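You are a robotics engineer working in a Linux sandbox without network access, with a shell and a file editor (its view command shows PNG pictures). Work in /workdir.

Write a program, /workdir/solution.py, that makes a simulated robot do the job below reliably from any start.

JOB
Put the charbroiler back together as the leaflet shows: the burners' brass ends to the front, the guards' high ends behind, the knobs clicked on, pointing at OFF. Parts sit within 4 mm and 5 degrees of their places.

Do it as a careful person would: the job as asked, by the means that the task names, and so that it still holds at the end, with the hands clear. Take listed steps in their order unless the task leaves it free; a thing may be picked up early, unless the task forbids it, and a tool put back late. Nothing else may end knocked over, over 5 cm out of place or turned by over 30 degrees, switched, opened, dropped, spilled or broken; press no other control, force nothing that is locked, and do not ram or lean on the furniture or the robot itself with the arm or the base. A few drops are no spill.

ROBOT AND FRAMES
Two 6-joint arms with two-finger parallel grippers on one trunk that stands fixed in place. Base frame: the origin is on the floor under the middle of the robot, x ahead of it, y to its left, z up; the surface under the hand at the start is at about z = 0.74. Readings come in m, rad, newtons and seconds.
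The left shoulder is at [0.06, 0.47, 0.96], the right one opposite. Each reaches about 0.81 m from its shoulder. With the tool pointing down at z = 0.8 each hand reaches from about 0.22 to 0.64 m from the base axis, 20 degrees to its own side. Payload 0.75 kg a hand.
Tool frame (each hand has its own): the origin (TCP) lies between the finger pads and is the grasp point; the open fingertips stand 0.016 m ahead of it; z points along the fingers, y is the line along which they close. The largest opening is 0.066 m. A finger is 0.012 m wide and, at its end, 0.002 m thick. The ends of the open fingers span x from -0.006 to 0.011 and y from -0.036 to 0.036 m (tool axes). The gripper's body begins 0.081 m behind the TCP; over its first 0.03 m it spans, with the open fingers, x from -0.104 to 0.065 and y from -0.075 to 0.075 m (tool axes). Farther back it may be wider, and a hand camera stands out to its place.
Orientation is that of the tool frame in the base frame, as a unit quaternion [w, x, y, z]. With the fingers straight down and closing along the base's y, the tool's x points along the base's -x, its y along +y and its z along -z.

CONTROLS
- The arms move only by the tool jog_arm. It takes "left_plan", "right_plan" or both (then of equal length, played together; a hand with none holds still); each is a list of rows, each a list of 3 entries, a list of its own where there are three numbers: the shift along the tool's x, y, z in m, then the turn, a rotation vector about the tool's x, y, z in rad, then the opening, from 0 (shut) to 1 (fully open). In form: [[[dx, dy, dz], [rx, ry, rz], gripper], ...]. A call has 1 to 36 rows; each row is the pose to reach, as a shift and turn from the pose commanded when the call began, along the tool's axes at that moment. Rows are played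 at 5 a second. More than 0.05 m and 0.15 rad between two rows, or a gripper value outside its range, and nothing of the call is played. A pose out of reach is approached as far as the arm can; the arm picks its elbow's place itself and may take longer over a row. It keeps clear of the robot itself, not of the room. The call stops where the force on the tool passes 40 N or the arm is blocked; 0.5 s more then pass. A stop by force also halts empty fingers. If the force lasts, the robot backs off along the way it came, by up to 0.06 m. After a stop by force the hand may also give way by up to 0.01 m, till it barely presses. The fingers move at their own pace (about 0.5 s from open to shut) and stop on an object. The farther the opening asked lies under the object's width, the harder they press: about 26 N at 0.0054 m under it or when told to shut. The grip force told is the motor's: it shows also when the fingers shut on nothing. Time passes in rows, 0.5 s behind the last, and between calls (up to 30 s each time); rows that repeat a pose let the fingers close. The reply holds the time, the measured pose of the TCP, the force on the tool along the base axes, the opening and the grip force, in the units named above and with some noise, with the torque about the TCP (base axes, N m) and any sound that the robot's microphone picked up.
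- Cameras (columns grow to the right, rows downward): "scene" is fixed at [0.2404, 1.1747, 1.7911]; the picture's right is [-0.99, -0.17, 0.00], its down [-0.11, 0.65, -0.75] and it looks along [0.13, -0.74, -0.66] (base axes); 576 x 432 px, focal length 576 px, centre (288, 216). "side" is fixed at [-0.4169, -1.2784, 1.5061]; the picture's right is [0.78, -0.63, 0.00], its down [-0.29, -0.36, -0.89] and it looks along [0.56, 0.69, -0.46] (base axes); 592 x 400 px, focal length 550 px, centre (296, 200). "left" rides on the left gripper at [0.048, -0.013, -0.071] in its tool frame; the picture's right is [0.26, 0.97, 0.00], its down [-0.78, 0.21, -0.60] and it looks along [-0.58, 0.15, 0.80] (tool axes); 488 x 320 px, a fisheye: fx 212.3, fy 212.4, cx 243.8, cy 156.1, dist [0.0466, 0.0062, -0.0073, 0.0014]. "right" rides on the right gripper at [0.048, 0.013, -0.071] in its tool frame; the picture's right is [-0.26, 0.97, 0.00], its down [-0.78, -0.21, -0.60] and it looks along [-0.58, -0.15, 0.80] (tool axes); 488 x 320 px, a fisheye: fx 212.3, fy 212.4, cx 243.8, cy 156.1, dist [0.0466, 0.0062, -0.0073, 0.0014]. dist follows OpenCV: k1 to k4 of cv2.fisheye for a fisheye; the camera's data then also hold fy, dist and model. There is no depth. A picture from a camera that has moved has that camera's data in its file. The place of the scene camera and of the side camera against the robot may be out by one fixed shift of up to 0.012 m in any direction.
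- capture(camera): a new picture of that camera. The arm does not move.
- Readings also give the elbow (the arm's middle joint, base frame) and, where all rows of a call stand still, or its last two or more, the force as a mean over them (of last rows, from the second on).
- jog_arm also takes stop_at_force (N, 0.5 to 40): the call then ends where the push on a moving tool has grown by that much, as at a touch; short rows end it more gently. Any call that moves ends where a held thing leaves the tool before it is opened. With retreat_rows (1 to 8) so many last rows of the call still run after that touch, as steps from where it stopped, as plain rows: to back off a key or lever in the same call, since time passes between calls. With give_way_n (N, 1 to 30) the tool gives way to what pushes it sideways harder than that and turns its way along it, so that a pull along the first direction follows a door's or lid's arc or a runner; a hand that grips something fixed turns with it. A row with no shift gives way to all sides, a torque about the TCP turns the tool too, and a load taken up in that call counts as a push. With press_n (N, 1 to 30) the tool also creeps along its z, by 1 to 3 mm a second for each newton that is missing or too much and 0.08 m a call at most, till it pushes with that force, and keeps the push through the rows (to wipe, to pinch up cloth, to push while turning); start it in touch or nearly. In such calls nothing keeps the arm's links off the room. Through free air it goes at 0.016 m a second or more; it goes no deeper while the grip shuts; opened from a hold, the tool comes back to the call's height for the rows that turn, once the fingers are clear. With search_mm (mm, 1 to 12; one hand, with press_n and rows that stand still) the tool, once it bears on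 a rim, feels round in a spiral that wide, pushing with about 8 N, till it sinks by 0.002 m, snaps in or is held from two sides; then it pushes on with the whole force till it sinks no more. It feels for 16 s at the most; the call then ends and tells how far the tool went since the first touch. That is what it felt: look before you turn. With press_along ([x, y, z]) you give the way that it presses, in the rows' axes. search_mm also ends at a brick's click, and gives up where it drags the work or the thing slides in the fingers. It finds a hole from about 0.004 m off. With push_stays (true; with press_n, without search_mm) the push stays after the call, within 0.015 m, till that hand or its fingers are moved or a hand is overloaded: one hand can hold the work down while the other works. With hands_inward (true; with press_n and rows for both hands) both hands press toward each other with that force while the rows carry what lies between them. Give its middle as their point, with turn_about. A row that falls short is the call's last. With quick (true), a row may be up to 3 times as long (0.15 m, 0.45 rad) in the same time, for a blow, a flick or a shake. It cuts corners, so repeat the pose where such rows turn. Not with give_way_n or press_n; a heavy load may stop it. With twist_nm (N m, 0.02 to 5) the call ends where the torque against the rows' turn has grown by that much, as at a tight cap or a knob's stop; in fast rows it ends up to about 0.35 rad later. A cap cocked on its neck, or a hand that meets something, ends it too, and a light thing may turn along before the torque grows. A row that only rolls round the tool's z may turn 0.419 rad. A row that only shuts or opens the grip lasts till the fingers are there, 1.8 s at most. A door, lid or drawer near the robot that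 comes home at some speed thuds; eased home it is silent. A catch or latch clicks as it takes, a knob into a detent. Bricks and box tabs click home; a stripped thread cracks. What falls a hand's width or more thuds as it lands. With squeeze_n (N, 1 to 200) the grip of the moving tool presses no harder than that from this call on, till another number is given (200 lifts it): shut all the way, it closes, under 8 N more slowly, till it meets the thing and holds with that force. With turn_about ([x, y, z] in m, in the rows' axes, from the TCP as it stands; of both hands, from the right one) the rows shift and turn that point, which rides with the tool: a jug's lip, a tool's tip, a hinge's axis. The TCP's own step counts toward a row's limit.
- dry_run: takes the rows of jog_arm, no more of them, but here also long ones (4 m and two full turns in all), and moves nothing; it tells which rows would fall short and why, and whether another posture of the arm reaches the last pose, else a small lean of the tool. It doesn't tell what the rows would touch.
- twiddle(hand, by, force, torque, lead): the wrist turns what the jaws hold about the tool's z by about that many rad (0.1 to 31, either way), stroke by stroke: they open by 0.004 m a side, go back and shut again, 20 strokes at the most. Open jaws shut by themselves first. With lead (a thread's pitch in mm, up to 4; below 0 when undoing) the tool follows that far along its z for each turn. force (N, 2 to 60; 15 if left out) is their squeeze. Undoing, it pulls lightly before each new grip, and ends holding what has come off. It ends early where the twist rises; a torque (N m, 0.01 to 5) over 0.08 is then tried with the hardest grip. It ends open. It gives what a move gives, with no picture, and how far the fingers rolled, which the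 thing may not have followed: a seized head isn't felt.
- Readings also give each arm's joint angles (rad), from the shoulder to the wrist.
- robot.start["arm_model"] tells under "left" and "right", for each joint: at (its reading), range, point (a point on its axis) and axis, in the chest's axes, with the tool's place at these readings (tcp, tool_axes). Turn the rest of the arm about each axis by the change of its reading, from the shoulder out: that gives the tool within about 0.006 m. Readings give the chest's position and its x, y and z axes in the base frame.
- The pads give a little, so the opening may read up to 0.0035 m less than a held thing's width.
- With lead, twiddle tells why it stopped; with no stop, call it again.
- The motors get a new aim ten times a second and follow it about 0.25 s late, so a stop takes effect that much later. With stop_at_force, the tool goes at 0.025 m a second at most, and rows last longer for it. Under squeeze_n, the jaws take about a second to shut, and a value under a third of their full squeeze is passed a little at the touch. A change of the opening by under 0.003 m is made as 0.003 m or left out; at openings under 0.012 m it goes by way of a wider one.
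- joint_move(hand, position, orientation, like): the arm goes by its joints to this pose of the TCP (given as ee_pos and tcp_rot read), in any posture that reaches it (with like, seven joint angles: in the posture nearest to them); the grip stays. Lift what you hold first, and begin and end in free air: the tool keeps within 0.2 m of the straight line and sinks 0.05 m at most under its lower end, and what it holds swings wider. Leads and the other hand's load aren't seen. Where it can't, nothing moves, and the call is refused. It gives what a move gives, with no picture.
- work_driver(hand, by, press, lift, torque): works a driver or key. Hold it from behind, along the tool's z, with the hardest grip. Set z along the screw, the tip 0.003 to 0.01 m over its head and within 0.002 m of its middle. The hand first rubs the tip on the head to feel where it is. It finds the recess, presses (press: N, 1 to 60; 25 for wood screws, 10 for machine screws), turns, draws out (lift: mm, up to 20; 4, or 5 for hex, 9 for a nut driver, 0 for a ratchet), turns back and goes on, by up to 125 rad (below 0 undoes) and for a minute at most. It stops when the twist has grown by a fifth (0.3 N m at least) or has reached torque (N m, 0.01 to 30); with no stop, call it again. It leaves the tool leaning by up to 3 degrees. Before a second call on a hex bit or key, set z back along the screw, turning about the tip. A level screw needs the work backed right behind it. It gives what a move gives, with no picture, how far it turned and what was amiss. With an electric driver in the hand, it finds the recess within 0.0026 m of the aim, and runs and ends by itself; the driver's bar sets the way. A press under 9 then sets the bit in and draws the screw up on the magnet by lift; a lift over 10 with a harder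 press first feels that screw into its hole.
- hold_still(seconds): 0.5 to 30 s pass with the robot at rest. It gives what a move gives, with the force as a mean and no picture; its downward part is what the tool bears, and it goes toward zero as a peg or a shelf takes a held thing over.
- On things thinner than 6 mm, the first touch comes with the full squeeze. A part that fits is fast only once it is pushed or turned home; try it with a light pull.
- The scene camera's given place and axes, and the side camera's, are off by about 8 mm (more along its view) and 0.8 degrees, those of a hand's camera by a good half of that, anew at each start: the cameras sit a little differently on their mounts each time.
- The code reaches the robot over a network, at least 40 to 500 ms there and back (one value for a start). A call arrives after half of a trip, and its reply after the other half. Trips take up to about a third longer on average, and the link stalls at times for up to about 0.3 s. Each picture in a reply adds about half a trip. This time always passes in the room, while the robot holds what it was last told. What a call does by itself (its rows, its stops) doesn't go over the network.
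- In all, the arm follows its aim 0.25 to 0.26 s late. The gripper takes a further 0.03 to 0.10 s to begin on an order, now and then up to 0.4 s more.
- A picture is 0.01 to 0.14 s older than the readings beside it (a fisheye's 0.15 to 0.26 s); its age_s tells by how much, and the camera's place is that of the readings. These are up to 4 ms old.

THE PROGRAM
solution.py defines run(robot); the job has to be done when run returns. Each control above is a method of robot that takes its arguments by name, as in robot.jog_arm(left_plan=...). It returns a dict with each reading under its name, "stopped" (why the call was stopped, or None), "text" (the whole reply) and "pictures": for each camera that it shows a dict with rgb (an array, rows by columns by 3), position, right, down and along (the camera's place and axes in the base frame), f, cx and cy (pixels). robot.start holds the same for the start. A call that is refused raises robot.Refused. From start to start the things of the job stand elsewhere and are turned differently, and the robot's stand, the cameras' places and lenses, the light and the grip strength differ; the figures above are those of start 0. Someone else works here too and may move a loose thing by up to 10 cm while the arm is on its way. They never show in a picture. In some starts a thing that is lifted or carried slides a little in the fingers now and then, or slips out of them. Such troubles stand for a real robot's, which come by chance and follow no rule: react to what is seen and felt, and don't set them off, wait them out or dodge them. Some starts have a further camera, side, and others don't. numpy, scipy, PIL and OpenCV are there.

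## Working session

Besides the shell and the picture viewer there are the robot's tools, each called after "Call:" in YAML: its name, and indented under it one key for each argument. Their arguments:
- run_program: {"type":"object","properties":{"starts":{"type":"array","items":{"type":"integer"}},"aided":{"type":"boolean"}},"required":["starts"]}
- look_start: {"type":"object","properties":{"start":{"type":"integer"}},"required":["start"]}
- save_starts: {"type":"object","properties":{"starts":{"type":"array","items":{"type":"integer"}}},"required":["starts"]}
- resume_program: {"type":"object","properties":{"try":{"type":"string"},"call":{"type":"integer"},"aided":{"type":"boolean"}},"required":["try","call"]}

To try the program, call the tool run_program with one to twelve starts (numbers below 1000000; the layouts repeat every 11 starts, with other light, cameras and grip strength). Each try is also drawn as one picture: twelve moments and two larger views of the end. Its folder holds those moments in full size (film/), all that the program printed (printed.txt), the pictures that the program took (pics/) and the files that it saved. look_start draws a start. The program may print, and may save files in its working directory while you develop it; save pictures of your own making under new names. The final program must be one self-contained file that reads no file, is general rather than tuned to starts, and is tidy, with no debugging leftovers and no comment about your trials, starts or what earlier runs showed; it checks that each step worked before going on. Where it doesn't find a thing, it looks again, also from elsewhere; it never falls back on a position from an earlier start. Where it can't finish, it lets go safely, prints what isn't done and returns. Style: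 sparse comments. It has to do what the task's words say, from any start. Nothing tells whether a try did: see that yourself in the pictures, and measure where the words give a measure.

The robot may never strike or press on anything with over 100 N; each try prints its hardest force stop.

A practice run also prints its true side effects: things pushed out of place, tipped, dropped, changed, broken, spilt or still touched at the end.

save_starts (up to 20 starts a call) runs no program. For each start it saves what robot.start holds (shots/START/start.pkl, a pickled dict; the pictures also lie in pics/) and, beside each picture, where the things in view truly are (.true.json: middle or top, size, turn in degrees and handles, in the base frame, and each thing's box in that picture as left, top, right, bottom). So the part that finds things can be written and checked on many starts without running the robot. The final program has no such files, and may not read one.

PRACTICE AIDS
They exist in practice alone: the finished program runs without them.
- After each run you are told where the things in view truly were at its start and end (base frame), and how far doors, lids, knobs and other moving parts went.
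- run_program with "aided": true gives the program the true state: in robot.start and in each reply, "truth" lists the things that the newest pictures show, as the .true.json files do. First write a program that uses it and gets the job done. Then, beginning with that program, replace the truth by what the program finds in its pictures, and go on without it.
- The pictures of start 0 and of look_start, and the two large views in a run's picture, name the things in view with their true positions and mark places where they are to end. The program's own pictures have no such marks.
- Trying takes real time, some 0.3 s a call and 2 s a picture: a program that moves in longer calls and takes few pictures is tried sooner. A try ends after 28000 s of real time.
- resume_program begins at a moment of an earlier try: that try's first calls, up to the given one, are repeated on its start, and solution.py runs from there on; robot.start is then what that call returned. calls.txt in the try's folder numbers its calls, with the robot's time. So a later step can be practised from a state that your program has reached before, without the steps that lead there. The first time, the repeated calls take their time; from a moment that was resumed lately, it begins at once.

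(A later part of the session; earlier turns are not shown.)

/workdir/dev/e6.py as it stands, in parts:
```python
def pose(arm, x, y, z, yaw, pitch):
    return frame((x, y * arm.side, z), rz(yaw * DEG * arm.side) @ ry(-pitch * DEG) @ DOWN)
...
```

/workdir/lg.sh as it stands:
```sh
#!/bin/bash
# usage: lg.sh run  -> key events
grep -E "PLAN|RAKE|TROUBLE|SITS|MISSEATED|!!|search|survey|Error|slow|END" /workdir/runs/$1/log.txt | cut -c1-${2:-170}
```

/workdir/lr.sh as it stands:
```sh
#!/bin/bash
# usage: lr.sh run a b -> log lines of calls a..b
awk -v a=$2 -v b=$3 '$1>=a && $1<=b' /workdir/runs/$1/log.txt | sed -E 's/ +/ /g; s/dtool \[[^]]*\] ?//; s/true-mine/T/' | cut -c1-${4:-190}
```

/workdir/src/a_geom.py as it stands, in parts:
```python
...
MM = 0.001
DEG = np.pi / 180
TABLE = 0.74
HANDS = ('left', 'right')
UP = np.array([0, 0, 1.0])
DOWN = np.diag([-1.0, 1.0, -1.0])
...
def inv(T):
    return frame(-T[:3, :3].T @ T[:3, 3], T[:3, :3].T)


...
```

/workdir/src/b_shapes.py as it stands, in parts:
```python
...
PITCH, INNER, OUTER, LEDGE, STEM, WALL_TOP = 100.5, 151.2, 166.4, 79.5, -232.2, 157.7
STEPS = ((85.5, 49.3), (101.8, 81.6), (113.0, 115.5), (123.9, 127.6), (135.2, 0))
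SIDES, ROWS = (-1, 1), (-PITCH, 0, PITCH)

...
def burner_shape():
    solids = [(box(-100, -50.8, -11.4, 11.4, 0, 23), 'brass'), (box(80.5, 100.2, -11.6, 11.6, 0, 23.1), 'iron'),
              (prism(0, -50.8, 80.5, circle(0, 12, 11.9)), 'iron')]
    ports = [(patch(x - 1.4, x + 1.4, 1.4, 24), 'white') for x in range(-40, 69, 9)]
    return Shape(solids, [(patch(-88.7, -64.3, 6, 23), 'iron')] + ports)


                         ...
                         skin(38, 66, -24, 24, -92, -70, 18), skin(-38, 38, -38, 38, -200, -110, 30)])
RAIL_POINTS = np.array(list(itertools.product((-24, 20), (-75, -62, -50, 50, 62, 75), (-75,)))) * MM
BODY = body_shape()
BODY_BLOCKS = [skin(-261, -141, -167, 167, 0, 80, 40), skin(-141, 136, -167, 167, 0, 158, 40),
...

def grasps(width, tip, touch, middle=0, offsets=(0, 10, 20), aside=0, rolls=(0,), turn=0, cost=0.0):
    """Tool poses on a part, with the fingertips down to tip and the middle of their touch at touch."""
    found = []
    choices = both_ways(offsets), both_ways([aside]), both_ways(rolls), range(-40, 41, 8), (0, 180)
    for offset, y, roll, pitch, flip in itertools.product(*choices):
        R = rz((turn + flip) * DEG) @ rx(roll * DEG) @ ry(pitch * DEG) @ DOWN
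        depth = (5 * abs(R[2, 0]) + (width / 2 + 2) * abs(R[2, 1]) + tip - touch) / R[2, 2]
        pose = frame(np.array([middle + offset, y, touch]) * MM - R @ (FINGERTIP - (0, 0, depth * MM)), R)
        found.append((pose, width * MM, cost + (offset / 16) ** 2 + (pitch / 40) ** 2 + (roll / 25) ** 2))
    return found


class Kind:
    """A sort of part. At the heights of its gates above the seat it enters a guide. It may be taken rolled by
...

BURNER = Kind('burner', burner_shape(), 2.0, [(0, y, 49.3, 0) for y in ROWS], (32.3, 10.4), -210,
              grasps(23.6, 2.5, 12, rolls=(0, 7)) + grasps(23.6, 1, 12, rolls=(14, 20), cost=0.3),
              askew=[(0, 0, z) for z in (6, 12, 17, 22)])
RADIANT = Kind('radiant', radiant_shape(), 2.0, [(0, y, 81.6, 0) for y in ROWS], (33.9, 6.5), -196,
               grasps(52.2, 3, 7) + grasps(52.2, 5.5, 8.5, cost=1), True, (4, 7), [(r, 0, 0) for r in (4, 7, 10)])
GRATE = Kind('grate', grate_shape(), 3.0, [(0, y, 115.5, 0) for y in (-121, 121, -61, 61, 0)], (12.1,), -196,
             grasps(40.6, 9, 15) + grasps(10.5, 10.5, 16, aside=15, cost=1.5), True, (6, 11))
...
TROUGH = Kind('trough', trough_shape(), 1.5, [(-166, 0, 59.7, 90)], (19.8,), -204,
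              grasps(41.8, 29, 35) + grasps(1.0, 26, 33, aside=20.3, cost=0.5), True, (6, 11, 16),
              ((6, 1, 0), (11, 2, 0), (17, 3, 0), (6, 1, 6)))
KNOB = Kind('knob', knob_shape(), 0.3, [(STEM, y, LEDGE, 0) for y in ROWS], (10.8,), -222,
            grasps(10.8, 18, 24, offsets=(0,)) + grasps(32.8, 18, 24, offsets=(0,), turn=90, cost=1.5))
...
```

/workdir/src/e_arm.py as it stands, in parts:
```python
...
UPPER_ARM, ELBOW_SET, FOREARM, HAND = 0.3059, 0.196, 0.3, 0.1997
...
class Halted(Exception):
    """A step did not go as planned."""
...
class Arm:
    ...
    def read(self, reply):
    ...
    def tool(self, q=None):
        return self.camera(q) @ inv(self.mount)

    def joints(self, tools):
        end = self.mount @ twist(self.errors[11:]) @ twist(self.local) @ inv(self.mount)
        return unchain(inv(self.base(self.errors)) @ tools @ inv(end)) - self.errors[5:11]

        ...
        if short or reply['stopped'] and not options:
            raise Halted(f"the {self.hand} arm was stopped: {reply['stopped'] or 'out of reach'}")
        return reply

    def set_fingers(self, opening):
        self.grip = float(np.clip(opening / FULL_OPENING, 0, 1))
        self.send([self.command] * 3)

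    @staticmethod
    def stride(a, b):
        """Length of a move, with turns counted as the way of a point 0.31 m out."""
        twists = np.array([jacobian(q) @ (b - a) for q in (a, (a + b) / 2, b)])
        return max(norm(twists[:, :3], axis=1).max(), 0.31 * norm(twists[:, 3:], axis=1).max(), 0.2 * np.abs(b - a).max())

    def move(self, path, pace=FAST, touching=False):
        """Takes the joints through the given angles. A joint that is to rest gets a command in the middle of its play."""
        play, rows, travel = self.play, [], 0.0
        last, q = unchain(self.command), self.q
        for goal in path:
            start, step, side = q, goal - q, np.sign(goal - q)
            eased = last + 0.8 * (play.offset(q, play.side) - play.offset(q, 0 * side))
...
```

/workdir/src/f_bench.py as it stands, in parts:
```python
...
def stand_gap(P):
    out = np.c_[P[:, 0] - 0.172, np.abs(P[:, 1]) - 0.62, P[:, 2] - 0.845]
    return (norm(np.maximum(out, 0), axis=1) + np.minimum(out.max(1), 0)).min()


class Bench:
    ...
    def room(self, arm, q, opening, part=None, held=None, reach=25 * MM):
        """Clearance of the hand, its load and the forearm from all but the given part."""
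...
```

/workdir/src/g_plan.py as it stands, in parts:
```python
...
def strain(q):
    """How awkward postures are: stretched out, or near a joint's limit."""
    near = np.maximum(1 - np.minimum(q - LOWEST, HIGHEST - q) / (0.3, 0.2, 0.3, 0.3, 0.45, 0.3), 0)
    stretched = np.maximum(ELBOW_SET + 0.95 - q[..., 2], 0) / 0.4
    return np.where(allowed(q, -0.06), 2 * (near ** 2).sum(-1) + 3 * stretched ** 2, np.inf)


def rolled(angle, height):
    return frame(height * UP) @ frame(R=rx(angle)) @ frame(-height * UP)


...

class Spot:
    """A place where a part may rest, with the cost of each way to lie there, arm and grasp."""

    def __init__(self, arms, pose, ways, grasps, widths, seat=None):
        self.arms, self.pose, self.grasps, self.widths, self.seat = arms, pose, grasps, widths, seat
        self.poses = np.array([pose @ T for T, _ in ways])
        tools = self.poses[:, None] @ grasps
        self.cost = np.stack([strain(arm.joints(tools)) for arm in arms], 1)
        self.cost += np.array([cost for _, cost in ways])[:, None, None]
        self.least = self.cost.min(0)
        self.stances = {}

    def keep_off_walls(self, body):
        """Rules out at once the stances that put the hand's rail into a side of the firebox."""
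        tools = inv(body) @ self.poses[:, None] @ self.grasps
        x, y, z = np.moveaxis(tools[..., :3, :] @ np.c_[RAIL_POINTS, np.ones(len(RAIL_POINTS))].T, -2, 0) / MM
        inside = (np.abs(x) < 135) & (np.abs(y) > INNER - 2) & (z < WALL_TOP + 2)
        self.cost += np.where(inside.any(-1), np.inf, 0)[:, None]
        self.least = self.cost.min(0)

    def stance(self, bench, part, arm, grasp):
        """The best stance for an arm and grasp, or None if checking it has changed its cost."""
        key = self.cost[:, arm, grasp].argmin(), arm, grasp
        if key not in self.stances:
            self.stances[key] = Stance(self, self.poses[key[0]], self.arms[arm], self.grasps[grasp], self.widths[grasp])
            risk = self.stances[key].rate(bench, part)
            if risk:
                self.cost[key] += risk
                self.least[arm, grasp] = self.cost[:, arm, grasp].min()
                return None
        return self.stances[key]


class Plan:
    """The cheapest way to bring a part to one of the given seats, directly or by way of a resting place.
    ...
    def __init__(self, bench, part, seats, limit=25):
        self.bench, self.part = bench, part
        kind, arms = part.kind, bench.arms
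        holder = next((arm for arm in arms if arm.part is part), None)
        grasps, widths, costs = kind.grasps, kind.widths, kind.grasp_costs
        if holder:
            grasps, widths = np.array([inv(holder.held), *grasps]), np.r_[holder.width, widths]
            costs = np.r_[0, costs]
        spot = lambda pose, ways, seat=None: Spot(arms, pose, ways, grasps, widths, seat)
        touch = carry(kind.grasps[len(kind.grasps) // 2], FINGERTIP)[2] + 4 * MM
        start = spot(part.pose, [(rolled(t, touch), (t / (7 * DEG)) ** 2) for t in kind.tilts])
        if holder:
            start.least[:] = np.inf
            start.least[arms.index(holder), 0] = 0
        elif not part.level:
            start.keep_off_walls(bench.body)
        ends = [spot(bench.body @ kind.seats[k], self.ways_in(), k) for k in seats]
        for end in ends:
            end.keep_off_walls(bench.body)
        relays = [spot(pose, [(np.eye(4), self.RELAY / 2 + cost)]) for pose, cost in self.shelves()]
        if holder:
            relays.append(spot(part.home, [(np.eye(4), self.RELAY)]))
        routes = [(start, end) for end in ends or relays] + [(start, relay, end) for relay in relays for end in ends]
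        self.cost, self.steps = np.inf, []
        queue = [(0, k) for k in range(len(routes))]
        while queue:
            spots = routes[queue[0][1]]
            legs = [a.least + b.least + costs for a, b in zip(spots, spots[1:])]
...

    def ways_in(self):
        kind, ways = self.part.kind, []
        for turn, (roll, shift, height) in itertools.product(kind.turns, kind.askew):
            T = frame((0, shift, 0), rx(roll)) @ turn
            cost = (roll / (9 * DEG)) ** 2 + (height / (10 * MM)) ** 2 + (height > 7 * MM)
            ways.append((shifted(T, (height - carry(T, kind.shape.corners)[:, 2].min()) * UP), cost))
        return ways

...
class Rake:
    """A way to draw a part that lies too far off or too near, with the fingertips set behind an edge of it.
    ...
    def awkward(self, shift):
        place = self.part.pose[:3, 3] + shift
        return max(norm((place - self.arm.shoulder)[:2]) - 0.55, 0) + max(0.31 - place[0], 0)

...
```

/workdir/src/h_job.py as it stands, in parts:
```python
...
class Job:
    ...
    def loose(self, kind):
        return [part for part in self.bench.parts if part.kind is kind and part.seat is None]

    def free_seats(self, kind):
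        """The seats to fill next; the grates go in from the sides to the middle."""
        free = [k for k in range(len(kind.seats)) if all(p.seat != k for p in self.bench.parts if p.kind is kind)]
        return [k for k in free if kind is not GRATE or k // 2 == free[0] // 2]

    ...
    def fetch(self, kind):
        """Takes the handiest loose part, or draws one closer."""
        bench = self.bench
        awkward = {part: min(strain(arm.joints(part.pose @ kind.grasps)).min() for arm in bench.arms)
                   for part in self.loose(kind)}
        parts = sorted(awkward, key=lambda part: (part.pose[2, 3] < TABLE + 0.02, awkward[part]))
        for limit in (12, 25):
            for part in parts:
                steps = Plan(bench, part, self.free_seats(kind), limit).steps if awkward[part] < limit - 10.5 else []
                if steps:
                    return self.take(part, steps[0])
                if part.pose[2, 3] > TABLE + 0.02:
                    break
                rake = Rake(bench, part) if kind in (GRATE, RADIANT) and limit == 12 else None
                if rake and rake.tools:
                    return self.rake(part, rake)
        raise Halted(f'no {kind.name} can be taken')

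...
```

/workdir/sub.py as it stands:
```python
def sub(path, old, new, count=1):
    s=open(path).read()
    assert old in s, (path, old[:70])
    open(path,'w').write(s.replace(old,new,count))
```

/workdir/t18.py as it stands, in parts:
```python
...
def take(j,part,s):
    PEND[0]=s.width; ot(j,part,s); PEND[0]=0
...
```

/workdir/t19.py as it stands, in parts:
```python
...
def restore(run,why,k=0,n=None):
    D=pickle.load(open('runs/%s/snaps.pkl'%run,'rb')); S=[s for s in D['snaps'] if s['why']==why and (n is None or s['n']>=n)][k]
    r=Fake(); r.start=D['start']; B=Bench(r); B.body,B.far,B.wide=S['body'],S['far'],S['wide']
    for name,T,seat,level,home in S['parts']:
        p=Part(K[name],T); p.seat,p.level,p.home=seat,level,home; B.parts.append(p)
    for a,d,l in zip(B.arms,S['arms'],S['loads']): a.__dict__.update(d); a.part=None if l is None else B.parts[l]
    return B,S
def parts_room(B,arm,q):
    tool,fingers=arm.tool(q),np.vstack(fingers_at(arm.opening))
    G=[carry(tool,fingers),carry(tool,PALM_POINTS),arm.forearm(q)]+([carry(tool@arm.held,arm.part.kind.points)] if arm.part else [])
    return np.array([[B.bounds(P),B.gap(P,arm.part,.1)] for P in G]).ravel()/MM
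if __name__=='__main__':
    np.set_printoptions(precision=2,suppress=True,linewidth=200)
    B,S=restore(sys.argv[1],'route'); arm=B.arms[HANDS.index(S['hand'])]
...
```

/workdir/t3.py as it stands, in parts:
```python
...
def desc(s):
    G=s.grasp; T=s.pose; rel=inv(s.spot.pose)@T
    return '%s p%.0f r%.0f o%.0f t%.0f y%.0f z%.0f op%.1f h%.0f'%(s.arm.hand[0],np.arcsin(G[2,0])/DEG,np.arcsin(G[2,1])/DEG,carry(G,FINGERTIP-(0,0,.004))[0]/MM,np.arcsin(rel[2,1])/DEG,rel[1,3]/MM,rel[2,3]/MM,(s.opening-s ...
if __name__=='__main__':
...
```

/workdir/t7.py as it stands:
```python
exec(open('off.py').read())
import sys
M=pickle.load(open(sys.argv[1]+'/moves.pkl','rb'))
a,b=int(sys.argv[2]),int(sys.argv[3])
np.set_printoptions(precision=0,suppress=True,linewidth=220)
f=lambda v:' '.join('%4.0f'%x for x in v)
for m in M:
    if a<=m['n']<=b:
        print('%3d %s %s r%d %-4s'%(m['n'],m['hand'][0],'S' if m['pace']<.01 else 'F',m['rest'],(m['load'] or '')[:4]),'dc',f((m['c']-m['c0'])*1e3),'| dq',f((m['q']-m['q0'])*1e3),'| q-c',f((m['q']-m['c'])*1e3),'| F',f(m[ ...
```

```bash
cd /workdir; python3 - <<'EOF'
from sub import sub
sub('src/b_shapes.py', '''RAIL_POINTS = np.array(list(itertools.product((-24, 20), (-75, -62, -50, 50, 62, 75), (-75,)))) * MM
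''','''HAND_CORNERS = np.array([*itertools.product((-24, 20), (-75, -62, -50, 50, 62, 75), (-75,)),
                         *itertools.product((-106, 66), (-23, 23), (-92,))]) * MM
''')
sub('src/b_shapes.py','offsets=(0, 10, 20)','offsets=(0, 12, 24, 36)')
sub('src/b_shapes.py','(offset / 16) ** 2','(offset / 20) ** 2')
sub('src/b_shapes.py','rolls=(14, 20), cost=0.3','rolls=(14, 20, 26), cost=0.3')
sub('src/b_shapes.py',"True, (4, 7), [(r, 0, 0) for r in (4, 7, 10)])","True, (4, 7),\n               [(roll, 0, z) for roll in (0, 4, 7, 10) for z in (0, 4, 10, 16)])")
sub('src/b_shapes.py',"True, (6, 11, 16),\n","True, (6, 11, 16, 22, 28),\n")
sub('src/b_shapes.py',"BURNER = Kind('burner', burner_shape(), 2.0, [(0, y, 49.3, 0) for y in ROWS]","BURNER = Kind('burner', burner_shape(), 2.0, [(0, y, 49.3, 0) for y in ROWS]")
sub('src/b_shapes.py',"SIDES, ROWS = (-1, 1), (-PITCH, 0, PITCH)","SIDES, ROWS = (-1, 1), (-PITCH, PITCH, 0)")
sub('src/h_job.py','''        """The seats to fill next; the grates go in from the sides to the middle."""''','''        """The seats to fill next: from the sides to the middle, which leaves the hand most room."""''')
sub('src/h_job.py',"if kind is not GRATE or k // 2","if kind is KNOB or k // 2")
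s=open('src/g_plan.py').read()
a=s.index('class Spot'); b=s.index('    def stance(')
s=s[:a]+'''class Spot:
    """A place where a part may rest, with the cost of each way to lie there, arm and grasp."""

    def __init__(self, bench, pose, ways, grasps, widths, seat=None):
        self.arms, self.pose, self.grasps, self.widths, self.seat = bench.arms, pose, grasps, widths, seat
        self.poses = np.array([pose @ T for T, _ in ways])
        tools = self.poses[:, None] @ grasps
        own = np.array([np.broadcast_to(cost, len(grasps)) for _, cost in ways])
        own = np.where(self.blocked(bench.body, tools), np.inf, own)
        self.cost = np.stack([strain(arm.joints(tools)) + own for arm in self.arms], 1)
        self.least = self.cost.min(0)
        self.stances = {}

    @staticmethod
    def blocked(body, tools):
        """A quick test for a hand in the robot's stand or in a side of the firebox."""
        corners = np.c_[HAND_CORNERS, np.ones(len(HAND_CORNERS))].T
        x, y, z = np.moveaxis((tools @ corners)[..., :3, :], -2, 0)
        stand = (x < STAND[0] + 10 * MM) & (np.abs(y) < STAND[1]) & (z < STAND[2] + 10 * MM)
        x, y, z = np.moveaxis((inv(body) @ tools @ corners)[..., :3, :], -2, 0) / MM
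        wall = (np.abs(x) < 135) & (np.abs(y) > INNER - 2) & (np.abs(y) < OUTER + 2) & (z < WALL_TOP + 2)
        return (stand | wall).any(-1)

'''+s[b:]
s=s.replace("Spot(arms, pose, ways","Spot(bench, pose, ways")
s=s.replace('''        elif not part.level:
            start.keep_off_walls(bench.body)
''','')
s=s.replace('''        for end in ends:
            end.keep_off_walls(bench.body)
''','')
s=s.replace("[(rolled(t, touch), (t / (7 * DEG)) ** 2) for t in kind.tilts])","[(rolled(t, touch), self.tilt_cost(t, widths)) for t in kind.tilts])")
s=s.replace('''    def ways_in(self):''','''    @staticmethod
    def tilt_cost(tilt, widths):
        return np.where(widths * abs(tilt) > 13 * MM, np.inf, (tilt * (widths + 40 * MM) / (11 * MM)) ** 2)

    def ways_in(self):''')
open('src/g_plan.py','w').write(s)
sub('src/f_bench.py',"    out = np.c_[P[:, 0] - 0.172, np.abs(P[:, 1]) - 0.62, P[:, 2] - 0.845]\n","    out = np.abs(P) - STAND\n")
sub('src/a_geom.py',"TABLE = 0.74\n","TABLE = 0.74\nSTAND = (0.172, 0.62, 0.845)\n")
sub('src/h_job.py','''        awkward = {part: min(strain(arm.joints(part.pose @ kind.grasps)).min() for arm in bench.arms)
                   for part in self.loose(kind)}''','''        awkward = {part: min(strain(arm.joints(part.pose @ kind.grasps)).min() for arm in bench.arms)
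                   for part in self.loose(kind)}''')
s=open('src/h_job.py').read()
a=s.index('        for limit in (12, 25):'); b=s.index("        raise Halted(f'no {kind.name} can be taken')")
s=s[:a]+'''        if parts[0].pose[2, 3] > TABLE + 0.02:
            parts = parts[:1]
        for drawing in (kind in (GRATE, RADIANT) and parts[0].pose[2, 3] < TABLE + 0.02, False):
            for part in parts:
                steps = [] if drawing and awkward[part] > 1.5 else Plan(bench, part, self.free_seats(kind)).steps
                if steps:
                    return self.take(part, steps[0])
                rake = Rake(bench, part) if drawing else None
                if rake and rake.tools:
                    return self.rake(part, rake)
'''+s[b:]
open('src/h_job.py','w').write(s)
s=open('t3.py').read()
s=s.replace("    return '%s p%.0f r%.0f o%.0f t%.0f y%.0f z%.0f op%.1f h%.0f'%(s.arm.hand[0],","    return '%s b%.2f p%.0f r%.0f o%.0f t%.0f y%.0f z%.0f op%.1f h%.0f'%(s.arm.hand[0],s.arm.joints(T@G)[2]-ELBOW_SET,")
open('t3.py','w').write(s)
EOF
export OMP_NUM_THREADS=1; (V=1 K="burner radiant trough" timeout 570 python3 t18.py 2 3 4 5 6 7 > o1.txt 2>&1 &) ;V=1 K="burner radiant trough" timeout 570 python3 t18.py 8 9 10 11 12 > o2.txt 2>&1; sleep 30; cat o1.txt o2.txt | uniq | awk '/^[0-9]/ || !/^(burner|radiant|trough)/ || ($5>3.5 && $NF!=4)' | cut -c1-200
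```

```text
burner 0.33 0.04 cost 6.5 1.1s 0 r b1.32 p-30 r-20 o0 t0 y0 z0 op3.5 h50 | r b0.62 p-30 r-20 o0 t0 y0 z0 op2.5 h40 2
burner 0.34 0.32 cost 10.9 1.3s 1 l b1.44 p-31 r14 o-11 t0 y0 z0 op3.5 h50 | l b0.53 p-31 r14 o-11 t0 y0 z22 op5.0 h18 2
2 bu10R bu6 bu11 bu6R bu3 ra3 ra5R ra2 <90> ra6R ra3 tr1 | route 37 10s max 0.8 plan 16s max 1.7
burner 0.33 0.29 cost 4.9 0.9s 1 l b1.52 p-22 r20 o-12 t0 y0 z0 op3.5 h50 | l b0.57 p-22 r20 o-12 t0 y0 z6 op5.0 h34 2
3 bu5 bu6R bu3 bu5R bu1 ra2 ra4R ra1 <120> ra3 tr1 | route 34 10s max 1.3 plan 12s max 2.6
burner 0.36 -0.02 cost 9.0 1.6s 1 r b1.08 p-21 r26 o-12 t0 y0 z0 op2.5 h50 | r b0.43 p-21 r26 o-12 t0 y0 z6 op5.0 h34 2
radiant 0.61 0.27 cost 8.3 0.9s 1 l b0.89 p-40 r0 o14 t-4 y-1 z0 op5.0 h50 | l b0.51 p-40 r0 o14 t-7 y0 z7 op3.5 h47 2
4 bu7R bu3 bu12R bu9 bu4R bu1 ra4R ra1 ra8 <110> ra4R ra1 tr0 | route 42 13s max 2.6 plan 15s max 2.6
burner 0.31 0.03 cost 5.8 1.0s 0 l b1.31 p-21 r-26 o-12 t0 y0 z0 op2.5 h50 | l b0.58 p-21 r-26 o-12 t0 y0 z6 op5.0 h34 2
5 bu2 bu9R bu6 bu1 ra1 ra5R ra2 <70> ra1 tr3 | route 28 9s max 1.1 plan 13s max 2.1
burner 0.40 0.30 cost 4.5 0.6s 1 l b1.21 p-30 r20 o0 t0 y0 z0 op3.5 h50 | l b0.68 p-30 r20 o0 t0 y0 z0 op2.5 h40 2
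6 bu5 bu6R bu3 bu2 ra2 ra4R ra1 ra3 tr1 | route 29 11s max 1.4 plan 10s max 2.1
7 bu6R bu2 bu6R bu3 bu4R bu1 ra4R ra1 ra7R ra3 <160> ra4R ra0 tr1 | route 45 11s max 0.9 plan 13s max 1.5
burner 0.31 0.31 cost 4.0 0.7s 1 l b1.69 p-30 r20 o0 t0 y0 z0 op3.5 h50 | l b0.73 p-30 r20 o0 t0 y0 z0 op2.5 h40 2
burner 0.37 0.02 cost 11.8 1.3s 0 r b1.29 p-24 r-7 o-23 t0 y0 z0 op7.0 h50 | r b0.54 p-24 r-7 o-23 t0 y0 z22 op2.5 h18 2
8 bu4 bu14R bu12 bu3 ra2 ra6R ra3 <120> ra2 tr1 | route 30 9s max 0.8 plan 12s max 1.7
burner 0.32 0.00 cost 7.3 1.4s 0 l b1.28 p-21 r-26 o-12 t0 y0 z0 op2.5 h50 | l b0.50 p-21 r-26 o-12 t0 y0 z6 op5.0 h34 2
9 bu2 bu10R bu7 bu1 ra1 ra5R ra2 <100> ra1 tr1 | route 29 13s max 2.7 plan 15s max 2.3
burner 0.40 0.31 cost 4.2 0.6s 1 l b1.19 p-35 r26 o11 t0 y0 z0 op3.5 h50 | l b0.69 p-35 r26 o11 t0 y0 z0 op3.5 h40 2
burner 0.33 0.30 cost 3.8 0.9s 2 l b2.05 p15 r20 o-24 t0 y0 z0 op3.5 h50 | l b0.75 p15 r20 o-24 t0 y0 z0 op5.0 h40 2
10 bu4 bu7R bu3 bu4 ra2 ra4R ra1 <100> ra3 tr0 | route 30 9s max 1.1 plan 12s max 3.2
11 bu4R bu1 bu5R bu1 bu4R bu0 ra4R ra1 ra5R ra2 ra5R ra0 tr1 | route 44 12s max 1.0 plan 14s max 1.7
12 bu4R bu2 bu6R bu4 bu4R bu1 ra3 ra4R ra1 <100> ra3R ra1 tr1 | route 41 10s max 0.8 plan 15s max 1.7
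```

```bash
cd /workdir; ./build.sh dev/dbg.py
```

```text
1927 solution.py
```

Call:
run_program:
  starts: [16,13]
  aided: true

```text
start 16: the program ran to its end; ended at 1017 s after 553 calls; force stops 4, the hardest at 40 N; side effects: sw grate3 is still touched; picture: runs/019_start16/film.png
truly, at the start (base frame, m): tube burner middle [0.264, 0.413, 0.752], turned 11.0 degrees; flame radiant middle [0.47, 0.36, 0.753], turned 0.0 degrees; tube burner middle [0.337, 0.391, 0.752], turned -1.0 degrees; flame radiant middle [0.563, 0.355, 0.753], turned -1.0 degrees; tube burner middle [0.39, 0.332, 0.752], turned 7.0 degrees; flame radiant middle [0.658, 0.344, 0.753], turned -2.0 degrees; cast iron grate middle [0.257, -0.324, 0.752], turned -14.0 degrees; cast iron grate middle [0.378, -0.315, 0.752], turned 4.0 degrees; cast iron grate middle [0.474, -0.302, 0.752], turned -1.0 degrees; cast iron grate middle [0.555, -0.303, 0.752], turned 3.0 degrees; cast iron grate middle [0.697, -0.304, 0.752], turned 21.0 degrees; splash guard middle [0.457, 0.551, 0.781], turned -103.0 degrees; splash guard middle [0.439, 0.67, 0.781], turned -100.0 degrees; grease trough middle [0.698, -0.546, 0.76], turned 89.0 degrees; gas knob middle [0.334, -0.548, 0.755], turned -69.0 degrees; gas knob middle [0.397, -0.505, 0.755], turned -80.0 degrees
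truly, at the end (base frame, m): tube burner middle [0.519, -0.07, 0.802], turned -91.0 degrees; flame radiant middle [0.521, 0.129, 0.835], turned -90.0 degrees; tube burner middle [0.52, 0.031, 0.802], turned -90.0 degrees; flame radiant middle [0.521, -0.069, 0.835], turned -90.0 degrees; tube burner middle [0.521, 0.13, 0.802], turned -90.0 degrees; flame radiant middle [0.521, 0.031, 0.835], turned 90.0 degrees; cast iron grate middle [0.52, -0.092, 0.868], turned 90.0 degrees; cast iron grate middle [0.519, 0.151, 0.868], turned -90.0 degrees; cast iron grate middle [0.521, -0.031, 0.868], turned -90.0 degrees; cast iron grate middle [0.535, -0.318, 0.887], turned 1.0 degrees; cast iron grate middle [0.697, -0.304, 0.752], turned 21.0 degrees; splash guard middle [0.457, 0.551, 0.781], turned -103.0 degrees; splash guard middle [0.439, 0.67, 0.781], turned -100.0 degrees; grease trough middle [0.698, -0.546, 0.76], turned 89.0 degrees; gas knob middle [0.334, -0.548, 0.755], turned -69.0 degrees; gas knob middle [0.397, -0.505, 0.755], turned -80.0 degrees
the right arm was stopped: stopped in row 10 (right hand): the force on the tool passed its limit at 40 N (the readings are from after the stop); the commanded pose is now the measured one
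the right arm was stopped: stopped in row 8 (right hand): the arm was blocked; the commanded pose is now the measured one
the right arm was stopped: stopped in row 5 (right hand): the arm was blocked; the commanded pose is now the measured one
the right arm was stopped: stopped in row 5 (right hand): the arm was blocked; the commanded pose is now the measured one
the right arm was stopped: stopped in row 5 (right hand): the arm was blocked; the commanded pose is now the measured one
the right arm was stopped: stopped in row 2 (right hand): the force on the tool passed its limit at 40 N (the readings are from after the stop); the commanded pose is now the measured one
the right arm was stopped: stopped in row 2 (right hand): the force on the tool passed its limit at 40 N (the readings are from after the stop); the commanded pose is now the measured one
not done: grate
            ~^^^^^^^^^^^^^^
  File "solution.py", line 1876, in _
    try: old(arm, path, pace, touching)
         ~~~^^^^^^^^^^^^^^^^^^^^^^^^^^^
  File "solution.py", line 897, in move
    self.send(rows[first:first + 36])
    ~~~~~~~~~^^^^^^^^^^^^^^^^^^^^^^^^
  File "solution.py", line 863, in send
    raise Halted(f"the {self.hand} arm was stopped: {reply['stopped'] or 'out of reach'}")
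<run_path>.Halted: the right arm was stopped: stopped in row 2 (right hand): the force on the tool passed its limit at 40 N (the readings are from after the stop); the commanded pose is now the measured one

seated 333000 calls 553 sim 1017 cpu 147

start 13: the program ran to its end; ended at 1023 s after 467 calls; force stops 7, the hardest at 40 N; side effects: sw grate0 is still touched; picture: runs/019_start13/film.png
truly, at the start (base frame, m): tube burner middle [0.272, 0.256, 0.752], turned 3.0 degrees; flame radiant middle [0.53, 0.305, 0.753], turned 0.0 degrees; tube burner middle [0.367, 0.326, 0.752], turned 20.0 degrees; flame radiant middle [0.615, 0.333, 0.753], turned 5.0 degrees; tube burner middle [0.46, 0.319, 0.752], turned 3.0 degrees; flame radiant middle [0.692, 0.31, 0.753], turned 0.0 degrees; cast iron grate middle [0.331, -0.361, 0.752], turned 2.0 degrees; cast iron grate middle [0.431, -0.348, 0.752], turned -5.0 degrees; cast iron grate middle [0.529, -0.345, 0.752], turned 1.0 degrees; cast iron grate middle [0.628, -0.352, 0.752], turned -5.0 degrees; cast iron grate middle [0.762, -0.427, 0.752], turned 26.0 degrees; splash guard middle [0.467, 0.497, 0.781], turned -85.0 degrees; splash guard middle [0.473, 0.629, 0.781], turned 111.0 degrees; grease trough middle [0.663, -0.637, 0.76], turned -1.0 degrees; gas knob middle [0.323, -0.551, 0.755], turned -104.0 degrees; gas knob middle [0.457, -0.526, 0.755], turned -109.0 degrees
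truly, at the end (base frame, m): tube burner middle [0.57, 0.081, 0.802], turned -90.0 degrees; flame radiant middle [0.571, 0.08, 0.835], turned 90.0 degrees; tube burner middle [0.569, -0.121, 0.802], turned -90.0 degrees; flame radiant middle [0.571, -0.119, 0.835], turned -90.0 degrees; tube burner middle [0.571, -0.02, 0.802], turned -90.0 degrees; flame radiant middle [0.57, -0.021, 0.835], turned -90.0 degrees; cast iron grate middle [0.53, -0.184, 0.943], turned 91.0 degrees; cast iron grate middle [0.431, -0.348, 0.752], turned -5.0 degrees; cast iron grate middle [0.529, -0.345, 0.752], turned 1.0 degrees; cast iron grate middle [0.628, -0.352, 0.752], turned -5.0 degrees; cast iron grate middle [0.762, -0.427, 0.752], turned 26.0 degrees; splash guard middle [0.467, 0.497, 0.781], turned -85.0 degrees; splash guard middle [0.473, 0.629, 0.781], turned 111.0 degrees; grease trough middle [0.663, -0.637, 0.76], turned -1.0 degrees; gas knob middle [0.323, -0.551, 0.755], turned -104.0 degrees; gas knob middle [0.457, -0.526, 0.755], turned -109.0 degrees
the right arm was stopped: stopped in row 2 (right hand): the arm was blocked; the commanded pose is now the measured one
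the right arm was stopped: stopped in row 3 (right hand): the force on the tool passed its limit at 40 N (the readings are from after the stop); the commanded pose is now the measured one
the right arm was stopped: stopped in row 3 (right hand): the force on the tool passed its limit at 40 N (the readings are from after the stop); the commanded pose is now the measured one
the right arm was stopped: stopped in row 3 (right hand): the force on the tool passed its limit at 40 N (the readings are from after the stop); the commanded pose is now the measured one
the right arm was stopped: stopped in row 3 (right hand): the force on the tool passed its limit at 40 N (the readings are from after the stop); the commanded pose is now the measured one
the right arm was stopped: stopped in row 3 (right hand): the force on the tool passed its limit at 40 N (the readings are from after the stop); the commanded pose is now the measured one
the right arm was stopped: stopped in row 3 (right hand): the force on the tool passed its limit at 40 N (the readings are from after the stop); the commanded pose is now the measured one
not done: grate
            ~^^^^^^^^^^^^^^
  File "solution.py", line 1876, in _
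    try: old(arm, path, pace, touching)
         ~~~^^^^^^^^^^^^^^^^^^^^^^^^^^^
  File "solution.py", line 897, in move
    self.send(rows[first:first + 36])
    ~~~~~~~~~^^^^^^^^^^^^^^^^^^^^^^^^
  File "solution.py", line 863, in send
    raise Halted(f"the {self.hand} arm was stopped: {reply['stopped'] or 'out of reach'}")
<run_path>.Halted: the right arm was stopped: stopped in row 3 (right hand): the force on the tool passed its limit at 40 N (the readings are from after the stop); the commanded pose is now the measured one

seated 330000 calls 467 sim 1023 cpu 126
```

```bash
cd /workdir; ./lg.sh 019_start16 150 | tail -32 | head -14; ./lg.sh 019_start13 150 | tail -28 | head -10; cat > t20.py <<'EOF'
exec(open('t19.py').read().split("if __name__=='__main__':\n    np")[0])
np.set_printoptions(precision=2,suppress=True,linewidth=200)
B,S=restore(sys.argv[1],'halt',int(sys.argv[2]) if len(sys.argv)>2 else 0); arm=B.arms[HANDS.index(S['hand'])]
print('call',S['n'],'now',arm.q,arm.tool()[:3,3],parts_room(B,arm,arm.q).round())
for q in [S['q0']]+list(S['path']): print(q,arm.tool(q)[:3,3],parts_room(B,arm,q).round())
EOF
python3 t20.py 019_start16; python3 t20.py 019_start13
```

```text
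 401 PLAN grate [ 363. -323.  740.] cost 4.3 0.6s seat 1 r p-16 r0 o-0 w41 t0 z0 op5.0 h50 | r p-16 r0 o-0 w41 t0 z0 op5.0 h50 | l p-16 r0 o0 w10 t0 z
 416 PLAN grate [ 363. -320.  792.] cost 4.2 0.3s seat 1 r p-17 r-0 o-2 w41 t0 z0 op5.0 h50 | l p-16 r0 o0 w10 t0 z0 op5.0 h50 | l p-16 r0 o0 w10 t0 z
 430 PLAN grate [311.  23. 820.] cost 1.7 0.3s seat 1 l p-16 r0 o0 w10 t0 z0 op5.0 h50 | l p-16 r0 o0 w10 t0 z0 op5.0 h56
 444 PLAN grate [312.  24. 872.] cost 0.0 0.1s seat 1 l p-16 r-0 o0 w10 t0 z0 op5.0 h56
 466 SITS grate [-0.4  0.7  0.   0.   0.  -0.1] true-mine [-0.3 -0.6  0.7] yaw 0.2
 466 PLAN grate [ 460. -310.  740.] cost 1.1 0.2s seat 2 r p40 r0 o-0 w41 t0 z0 op5.0 h50 | r p40 r0 o-0 w41 t0 z0 op5.0 h20
 479 PLAN grate [ 459. -310.  792.] cost 0.3 0.1s seat 2 r p40 r-0 o0 w41 t0 z0 op3.5 h20
 509 !! jog_arm stopped in row 10 (right hand): the force on the tool passed its limit at 40 N (the readings are from after the stop); the commanded p
 509 TROUBLE the right arm was stopped: stopped in row 10 (right hand): the force on the tool passed its limit at 40 N (the readings are from after th
 510 PLAN grate [502. -45. 873.] cost 0.2 0.1s seat 2 r p39 r-0 o0 w41 t0 z0 op3.5 h20
 513 PLAN grate [511. -41. 871.] cost 0.7 0.1s seat 2 r p33 r-0 o-0 w41 t0 z0 op5.0 h20
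 527 SITS grate [ 1.5  0.3  0.   0.   0.  -0.3] true-mine [ 0.  -0.2  0.7] yaw 0.3
 527 PLAN grate [ 542. -311.  740.] cost 3.1 0.3s seat 3 r p-16 r0 o0 w41 t0 z0 op5.0 h50 | r p-16 r0 o0 w41 t0 z0 op5.0 h50 | l p-24 r0 o-0 w41 t0 z0
 537 !! jog_arm stopped in row 8 (right hand): the arm was blocked; the commanded pose is now the measured one right joints allow a turn about the too
 350 PLAN radiant [590. 310. 740.] cost 5.4 0.3s seat 2 l p16 r0 o0 w52 t0 z0 op6.9 h50 | l p16 r0 o0 w52 t0 z0 op5.0 h50 | r p40 r0 o-14 w52 t0 z0 op
 363 PLAN radiant [588. 311. 789.] cost 5.3 0.2s seat 2 l p17 r0 o-0 w52 t0 z0 op3.5 h50 | r p40 r0 o-14 w52 t0 z0 op3.5 h50 | r p40 r0 o-14 w52 t7 z3
 372 PLAN radiant [378. -20. 820.] cost 2.7 0.2s seat 2 r p40 r0 o-14 w52 t0 z0 op3.5 h50 | r p40 r0 o-14 w52 t7 z3 op6.9 h39
 385 PLAN radiant [379. -22. 871.] cost 1.2 0.2s seat 2 r p40 r0 o-14 w52 t7 z3 op6.9 h39
 416 SITS radiant [ 0.1 -1.4  0.   0.   0.  -0.1] true-mine [ 0.5  0.2 -0. ] yaw 0.1
 416 PLAN grate [ 333. -362.  740.] cost 2.1 0.4s seat 0 r p24 r0 o0 w10 t0 z0 op5.0 h50 | r p24 r0 o0 w10 t0 z0 op5.0 h56
 429 PLAN grate [ 333. -362.  792.] cost 0.3 0.1s seat 0 r p24 r0 o-0 w10 t0 z0 op5.0 h56
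 449 !! jog_arm stopped in row 2 (right hand): the arm was blocked; the commanded pose is now the measured one right joints allow a turn about the too
 449 TROUBLE the right arm was stopped: stopped in row 2 (right hand): the arm was blocked; the commanded pose is now the measured one
 450 PLAN grate [ 566. -144.  887.] cost 0.1 0.1s seat 0 r p26 r-0 o-1 w10 t0 z0 op5.0 h56
call 509 now [ 0.94  0.81  1.06 -0.69  0.96 -1.88] [ 0.49 -0.04  0.88] [130.   7. 153.  31. 259. 100. 121.  -0.]
[ 0.94  0.81  1.04 -0.67  0.95 -1.89] [ 0.5  -0.03  0.89] [135.  14. 158.  36. 262. 100. 127.   2.]
[ 0.94  0.79  1.07 -0.7   0.95 -1.88] [ 0.49 -0.04  0.89] [140.  12. 161.  38. 265. 100. 130.   3.]
call 449 now [ 0.7   0.76  1.04 -0.35  1.03 -2.38] [ 0.56 -0.13  0.89] [136.  21. 195.  34. 304. 100. 124.  -0.]
[ 0.7   0.75  1.04 -0.35  1.03 -2.39] [ 0.57 -0.13  0.89] [138.  22. 196.  35. 304. 100. 127.   0.]
[ 0.7   0.75  1.04 -0.35  1.03 -2.39] [ 0.57 -0.13  0.9 ] [142.  24. 200.  37. 306. 100. 132.   1.]
```

```bash
cd /workdir; ./lr.sh 019_start16 479 527 170; echo; ./lr.sh 019_start13 429 456 170
```

```text
 479 look body n57 s0.90 | load s0.64/3 d[ 0.9 -0.2 -1.9 -0.1 -0. 0.1] T [ 0.5 0.6 -0.7] yaw 0.3
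 479 PLAN grate [ 459. -310. 792.] cost 0.3 0.1s seat 2 r p40 r-0 o0 w41 t0 z0 op3.5 h20
 484 look body n575 s0.57 | load s0.51/12 d[-0.1 -0.1 0.5 0.1 0.5 0.2] | x-0.9 y-1.3,-4.8 z14.1,12.1 T [ 0.3 0.1 -1.3] yaw -0.1
 487 creep err [-0.2 -0.6 -1.5] [-0.1 0.1 -0. ]
 488 look body n565 s0.61 | load s0.57/3 d[-0.4 -0. 0.7 -0.2 0.3 -0. ] | x0.2 y-0.7,-1.0 z13.6,14.4 T [ 0.3 -0.1 -0.3] yaw 0.1
 492 creep err [0.8 0.6 2.2] [ 0.1 -0.3 -0.1]
 493 look body n686 s0.59 | load s0.56/3 d[-0.1 -0. 0.1 -0.1 0.1 -0.1] | x0.8 y0.8,0.2 z17.1,18.7 T [ 0.8 0.6 -0.1] yaw 0.2
 497 creep err [-0.8 0.2 -3.8] [-0.3 0.3 0.1]
 498 look body n540 s0.59 | load s0.55/3 d[ 0.1 0. 0. 0. -0.4 -0. ] | x-0.8 y-0.3,0.4 z13.7,11.1 T [ 0.2 -0. 0.3] yaw -0.1
 501 creep err [-0.1 0.1 -2.7] [-0.3 0.3 0.2]
 502 look body n546 s0.60 | load s0.55/3 d[ 0.1 0. -0.1 0.1 -0.3 0. ] | x-0.2 y-0.3,0.7 z14.6,12.3 T [ 0.5 -0.1 -0.7] yaw -0.2
 503 creep err [1.7 1.1 6.2] [ 0.9 -0.3 0. ]
 504 look body n573 s0.61 | load s0.57/3 d[-0.4 -0.1 -0.1 -0.2 0.7 0.1] | x1.3 y1.4,0.9 z9.0,13.0 T [ 0.4 0.1 -0.3] yaw 0.2
 505 creep err [ 0.2 -0.1 0.3] [ 0.2 0.1 -0.1]
 506 look body n653 s0.60 | load s0.56/3 d[ 0.2 -0. 0.1 0.1 -0.1 -0. ] | x-0.6 y1.6,1.1 z16.9,16.1 T [ 0. -0.2 0.3] yaw 0.2
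 507 creep err [1.6 3.4 6.6] [1. 0.1 0.2]
 508 look body n550 s0.61 | load s0.56/3 d[-0.4 0. -0.2 -0.1 -0. -0. ] | x-0.2 y4.8,5.7 z12.0,11.5 T [ 0.7 0. -0. ] yaw -0.2
 509 !! jog_arm stopped in row 10 (right hand): the force on the tool passed its limit at 40 N (the readings are from after the stop); the commanded pose is now the measu
 509 TROUBLE the right arm was stopped: stopped in row 10 (right hand): the force on the tool passed its limit at 40 N (the readings are from after the stop); the command
 510 creep err [ -1.2 -4.2 -33.5] [-0.8 2.3 -1.4]
 510 PLAN grate [502. -45. 873.] cost 0.2 0.1s seat 2 r p39 r-0 o0 w41 t0 z0 op3.5 h20
 513 look body n604 s0.58 | load s0.49/3 d[ 0.1 -0.1 0.8 0. 6.5 0.3] | x5.1 y-0.5,-3.3 z1.1,29.8 T [ 0.7 -0.1 -0.6] yaw -0.3
 513 PLAN grate [511. -41. 871.] cost 0.7 0.1s seat 2 r p33 r-0 o-0 w41 t0 z0 op5.0 h20
 515 look body n758 s0.62 | load s0.58/3 d[ 0.2 0.1 -0.2 0.3 0. 0.1] | x2.2 y-1.6,-1.2 z25.0,28.9 T [ 0.5 -0.4 -1.2] yaw -0.0
 518 creep err [ 0.6 -0.2 1.3] [ 0.2 0.2 -0. ]
 519 look body n628 s0.58 | load s0.57/3 d[-0.1 0. 0.3 0.2 -0.2 0.1] | x0.5 y-0.1,-0.1 z18.0,16.3 T [-0.1 0.3 -0.4] yaw 0.1
 520 creep err [0.1 0.4 0.5] [ 0.2 0.8 -0.1]
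 521 look body n448 s0.64 | load s0.60/3 d[ 0.2 -0. -0.6 -0.1 0.4 -0. ] | x0.1 y0.6,-0.1 z7.4,5.3 T [ 0.3 -0.2 -0.6] yaw 0.2
 522 creep err [1.3 0.2 4.1] [ 0.2 0. -0.2]
 524 creep err [-1.1 -2.5 5.4] [-0. 0.2 0. ]
 525 creep err [0.3 0. 2.1] [0.3 0.2 0.1]
 527 look body n824 s0.59 
 527 measure grate True n1025 s0.55 d [ 1.5 0.3 0.9 0.2 0.3 -0.3] T [-0. -0.2 -0.2] yaw 0.3
 527 SITS grate [ 1.5 0.3 0. 0. 0. -0.3] T [ 0. -0.2 0.7] yaw 0.3
 527 PLAN grate [ 542. -311. 740.] cost 3.1 0.3s seat 3 r p-16 r0 o0 w41 t0 z0 op5.0 h50 | r p-16 r0 o0 w41 t0 z0 op5.0 h50 | l p-24 r0 o-0 w41 t0 z0 op5.0 h50 | l p-24 r

 429 look body n43 s0.89 | load s0.63/3 d[ 0.6 0.1 -1.6 0.3 -0.2 0.1] T [-0.6 -0.5 -0.4] yaw -0.3
 429 PLAN grate [ 333. -362. 792.] cost 0.3 0.1s seat 0 r p24 r0 o-0 w10 t0 z0 op5.0 h56
 431 look body n859 s0.57 | load s0.47/12 d[ 0.2 -0. 0.1 -0. -0.3 -0. ] | x1.3 y1.6,0.9 z46.6,50.5 T [-0.7 -0. -1.8] yaw 0.2
 435 creep err [ 0.7 0.5 -3.2] [ 0.1 -0.3 0.1]
 436 look body n545 s0.56 | load s0.48/3 d[-0.7 -0.1 0.8 -0.1 -1.5 -0.2] | x0.1 y-0.7,-0.0 z9.1,14.5 T [-0.5 -0.4 -1. ] yaw -0.1
 440 creep err [-1.3 -1.2 -8. ] [-0.1 1.2 0. ]
 441 look body n499 s0.56 | load s0.48/3 d[-0.8 -0. -0. -0.3 0.1 -0.1] | x1.9 y1.3,1.1 z5.8,10.2 T [-1.3 0.1 -0.3] yaw 0.1
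 445 creep err [-0.4 -0.5 -4.6] [-0.2 0.5 0. ]
 446 look body n569 s0.58 | load s0.50/3 d[ 0.1 -0. 0.1 0.1 -0. 0. ] | x0.3 y0.4,0.5 z10.3,12.3 T [-0.8 -0.3 -0.6] yaw -0.0
 449 !! jog_arm stopped in row 2 (right hand): the arm was blocked; the commanded pose is now the measured one right joints allow a turn about the tool's z of: [5.411, -0
 449 TROUBLE the right arm was stopped: stopped in row 2 (right hand): the arm was blocked; the commanded pose is now the measured one
 450 creep err [ -4.8 0.2 -23.8] [-1.1 2.3 0.1]
 450 PLAN grate [ 566. -144. 887.] cost 0.1 0.1s seat 0 r p26 r-0 o-1 w10 t0 z0 op5.0 h56
 452 !! jog_arm stopped in row 3 (right hand): the force on the tool passed its limit at 40 N (the readings are from after the stop); the commanded pose is now the measur
 452 TROUBLE the right arm was stopped: stopped in row 3 (right hand): the force on the tool passed its limit at 40 N (the readings are from after the stop); the commande
 453 creep err [-2.6 -0.7 -8.9] [-0.8 1.6 -0.3]
 453 PLAN grate [ 569. -144. 927.] cost 0.1 0.1s seat 0 r p26 r-0 o-1 w10 t0 z0 op5.0 h56
 455 !! jog_arm stopped in row 3 (right hand): the force on the tool passed its limit at 40 N (the readings are from after the stop); the commanded pose is now the measur
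 455 TROUBLE the right arm was stopped: stopped in row 3 (right hand): the force on the tool passed its limit at 40 N (the readings are from after the stop); the commande
 456 creep err [ -3. -0.9 -20.4] [-0.6 1.5 0. ]
 456 PLAN grate [ 567. -144. 942.] cost 0.1 0.2s seat 0 r p26 r-0 o-1 w10 t0 z0 op5.0 h56
```

```bash
cd /workdir; python3 t7.py runs/019_start13 424 460 | cut -c1-150; python3 t7.py runs/019_start16 500 512| cut -c1-150;  python3 t7.py runs/019_start16 533 540| cut -c1-150
```

```text
424 r S r0      dc   10   -0    0   -4    0    3 | dq    4   -0   -0   -0    0    0 | q-c   -3   15    6    6   -3   -5 | F   -0   -2    1
425 r S r0      dc    3   56    0  -23  -43   32 | dq    3   45    0  -24  -37   34 | q-c   -2    4    6    4    2   -3 | F   -3   -3    3
427 r S r0 grat dc   -2  -75   -0   16   44  -22 | dq    0  -33   -0   21   30  -20 | q-c    2   48    5    6  -12    6 | F    4    3  -15
428 r S r0 grat dc    0 -114    0   26   94  -55 | dq   -0 -115    0   25   96  -55 | q-c    2   48    5    5   -9    6 | F    6    3  -15
430 r F r0 grat dc   67  446 -1192  131  159 -1675 | dq   68  420 -1182  141  167 -1678 | q-c    3   21   16   15   -2    3 | F    2    2   -4
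432 r S r0 grat dc    2   22   95  -13 -115   39 | dq    2   20   92  -16 -110   35 | q-c    3   20   12   11    4   -0 | F    4    3   -2
433 r S r0 grat dc   -0  -60   -7  -10   -8    7 | dq    1   -0    1  -10   -3    9 | q-c    3   80   20   11    9    2 | F    5    6  -12
434 r S r0 grat dc    0   -6   -0    2   -3   -2 | dq   -0   -1   -0   -0  -11    0 | q-c    3   85   19    9    0    4 | F   16   14  -10
435 r S r0 grat dc    0   -3   -0    0   12   -0 | dq   -0   -0    0   -2   -1    0 | q-c    3   88   20    7  -13    4 | F   15   12  -13
437 r S r0 grat dc    0   -5    0    0    1    0 | dq    0   -1    1   -2    9    2 | q-c    3   92   21    5   -6    6 | F   10    9  -14
438 r S r0 grat dc   -0   -3   -0    0  -16    0 | dq    0   -1   -1    0   -9   -2 | q-c    3   94   20    5    2    4 | F   12   11  -14
439 r S r0 grat dc    0  -13   34  -14  -23   17 | dq   -1   -1   24   -1  -21   14 | q-c    2  105   10   17    4    2 | F   23   19  -13
440 r S r0 grat dc    0   -7   -7    1    5   -8 | dq    1   -1   -3   -4    5   -4 | q-c    3  111   14   13    5    5 | F    6    5  -18
442 r S r0 grat dc    0   -4    0   -3   -3    2 | dq    0   -2   -2   -2   -4   -1 | q-c    3  114   13   14    4    2 | F   23   20  -14
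443 r S r0 grat dc    0   -3    0    2    5    0 | dq   -0   -1    2   -3    0    3 | q-c    3  116   14    9   -1    5 | F   19   17  -16
444 r S r0 grat dc   -0   -4   -0    0    0    0 | dq    1   -1    0   -0    5    0 | q-c    4  120   14    8    4    5 | F   14   11  -18
445 r S r0 grat dc    0   -4   -0    0   -4    0 | dq   -1   -1   -1    0   -5    0 | q-c    4  123   14    9    3    5 | F   25   22  -14
447 r S r0 grat dc    0   -3    0    0    5    0 | dq    0   -2    2   -2   -0    0 | q-c    4  124   16    7   -2    5 | F   27   23  -16
448 r S r0 grat dc    0   -4    0   -0    0    0 | dq   -0   -1    1    0    0    0 | q-c    4  127   16    7   -2    5 | F   23   20  -16
450 r S r0 grat dc    0  -67 -101   24  124  -47 | dq    2   -0  -82   32  120  -45 | q-c    3  156   38   18   -7    5 | F    3    4  -16
453 r S r0 grat dc    0   -0 -164   25  162  -55 | dq    2    7 -140   25  158  -47 | q-c    2   96   51   18   -6   11 | F  -15  -12  -14
456 r S r0 grat dc    0   54 -199   20  166  -52 | dq    1   20 -125   19  126  -38 | q-c    2   55  112   18  -40   22 | F  -17  -15  -14
500 r S r0 grat dc    0   -2   -0   -3    0   -5 | dq    0   -0   -0   -0    0   -5 | q-c    1  109   13   22    4    1 | F   11   16  -17
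501 r S r0 grat dc    0   -1    0   -1   -0    1 | dq   -0   -1    3   -5   -4    0 | q-c    1  109   16   19    0    0 | F   18   25  -15
503 r S r0 grat dc    0   30   41  -25  -46   42 | dq   -1   -2   18  -19  -28   33 | q-c   -0   77   -7   25   18   -9 | F   11   13   -9
505 r S r0 grat dc    0   -0  -53   46   48  -52 | dq    1   -0  -27   31   35  -37 | q-c    0   76   19    9    4    6 | F   -1   -2  -14
507 r S r0 grat dc    0   64    4   -3  -18   14 | dq   -1    9    0    0  -21    7 | q-c   -0   22   16   13    1   -1 | F   -2   -3   -6
510 r S r0 grat dc    0  -83  -76   53   94  -88 | dq   -6   -0  -56   58   80  -54 | q-c   -3  152   34   21   -9   34 | F   10   11  -18
512 r F r0 grat dc    4  -54   45  -43  -71   34 | dq    1   -1   33  -49  -63   38 | q-c    0  122   11   15   10    5 | F   20   26  -16
533 r S r0      dc   -0   17    5    4    2    1 | dq   -0   15    9    5   -3    4 | q-c    0    5   -1   -7    1    4 | F    0   -1    4
534 r S r0      dc    0   34   -4    9  -36  -16 | dq   -0   35   -1    7  -33  -14 | q-c    0    6    2   -9    3    6 | F   -2   -1    4
536 r S r0 grat dc    0  -90    0   -3   30    6 | dq    0   -2    2   -3   20    1 | q-c   -1   95    4   -3   -6   -4 | F   19    5  -18
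```

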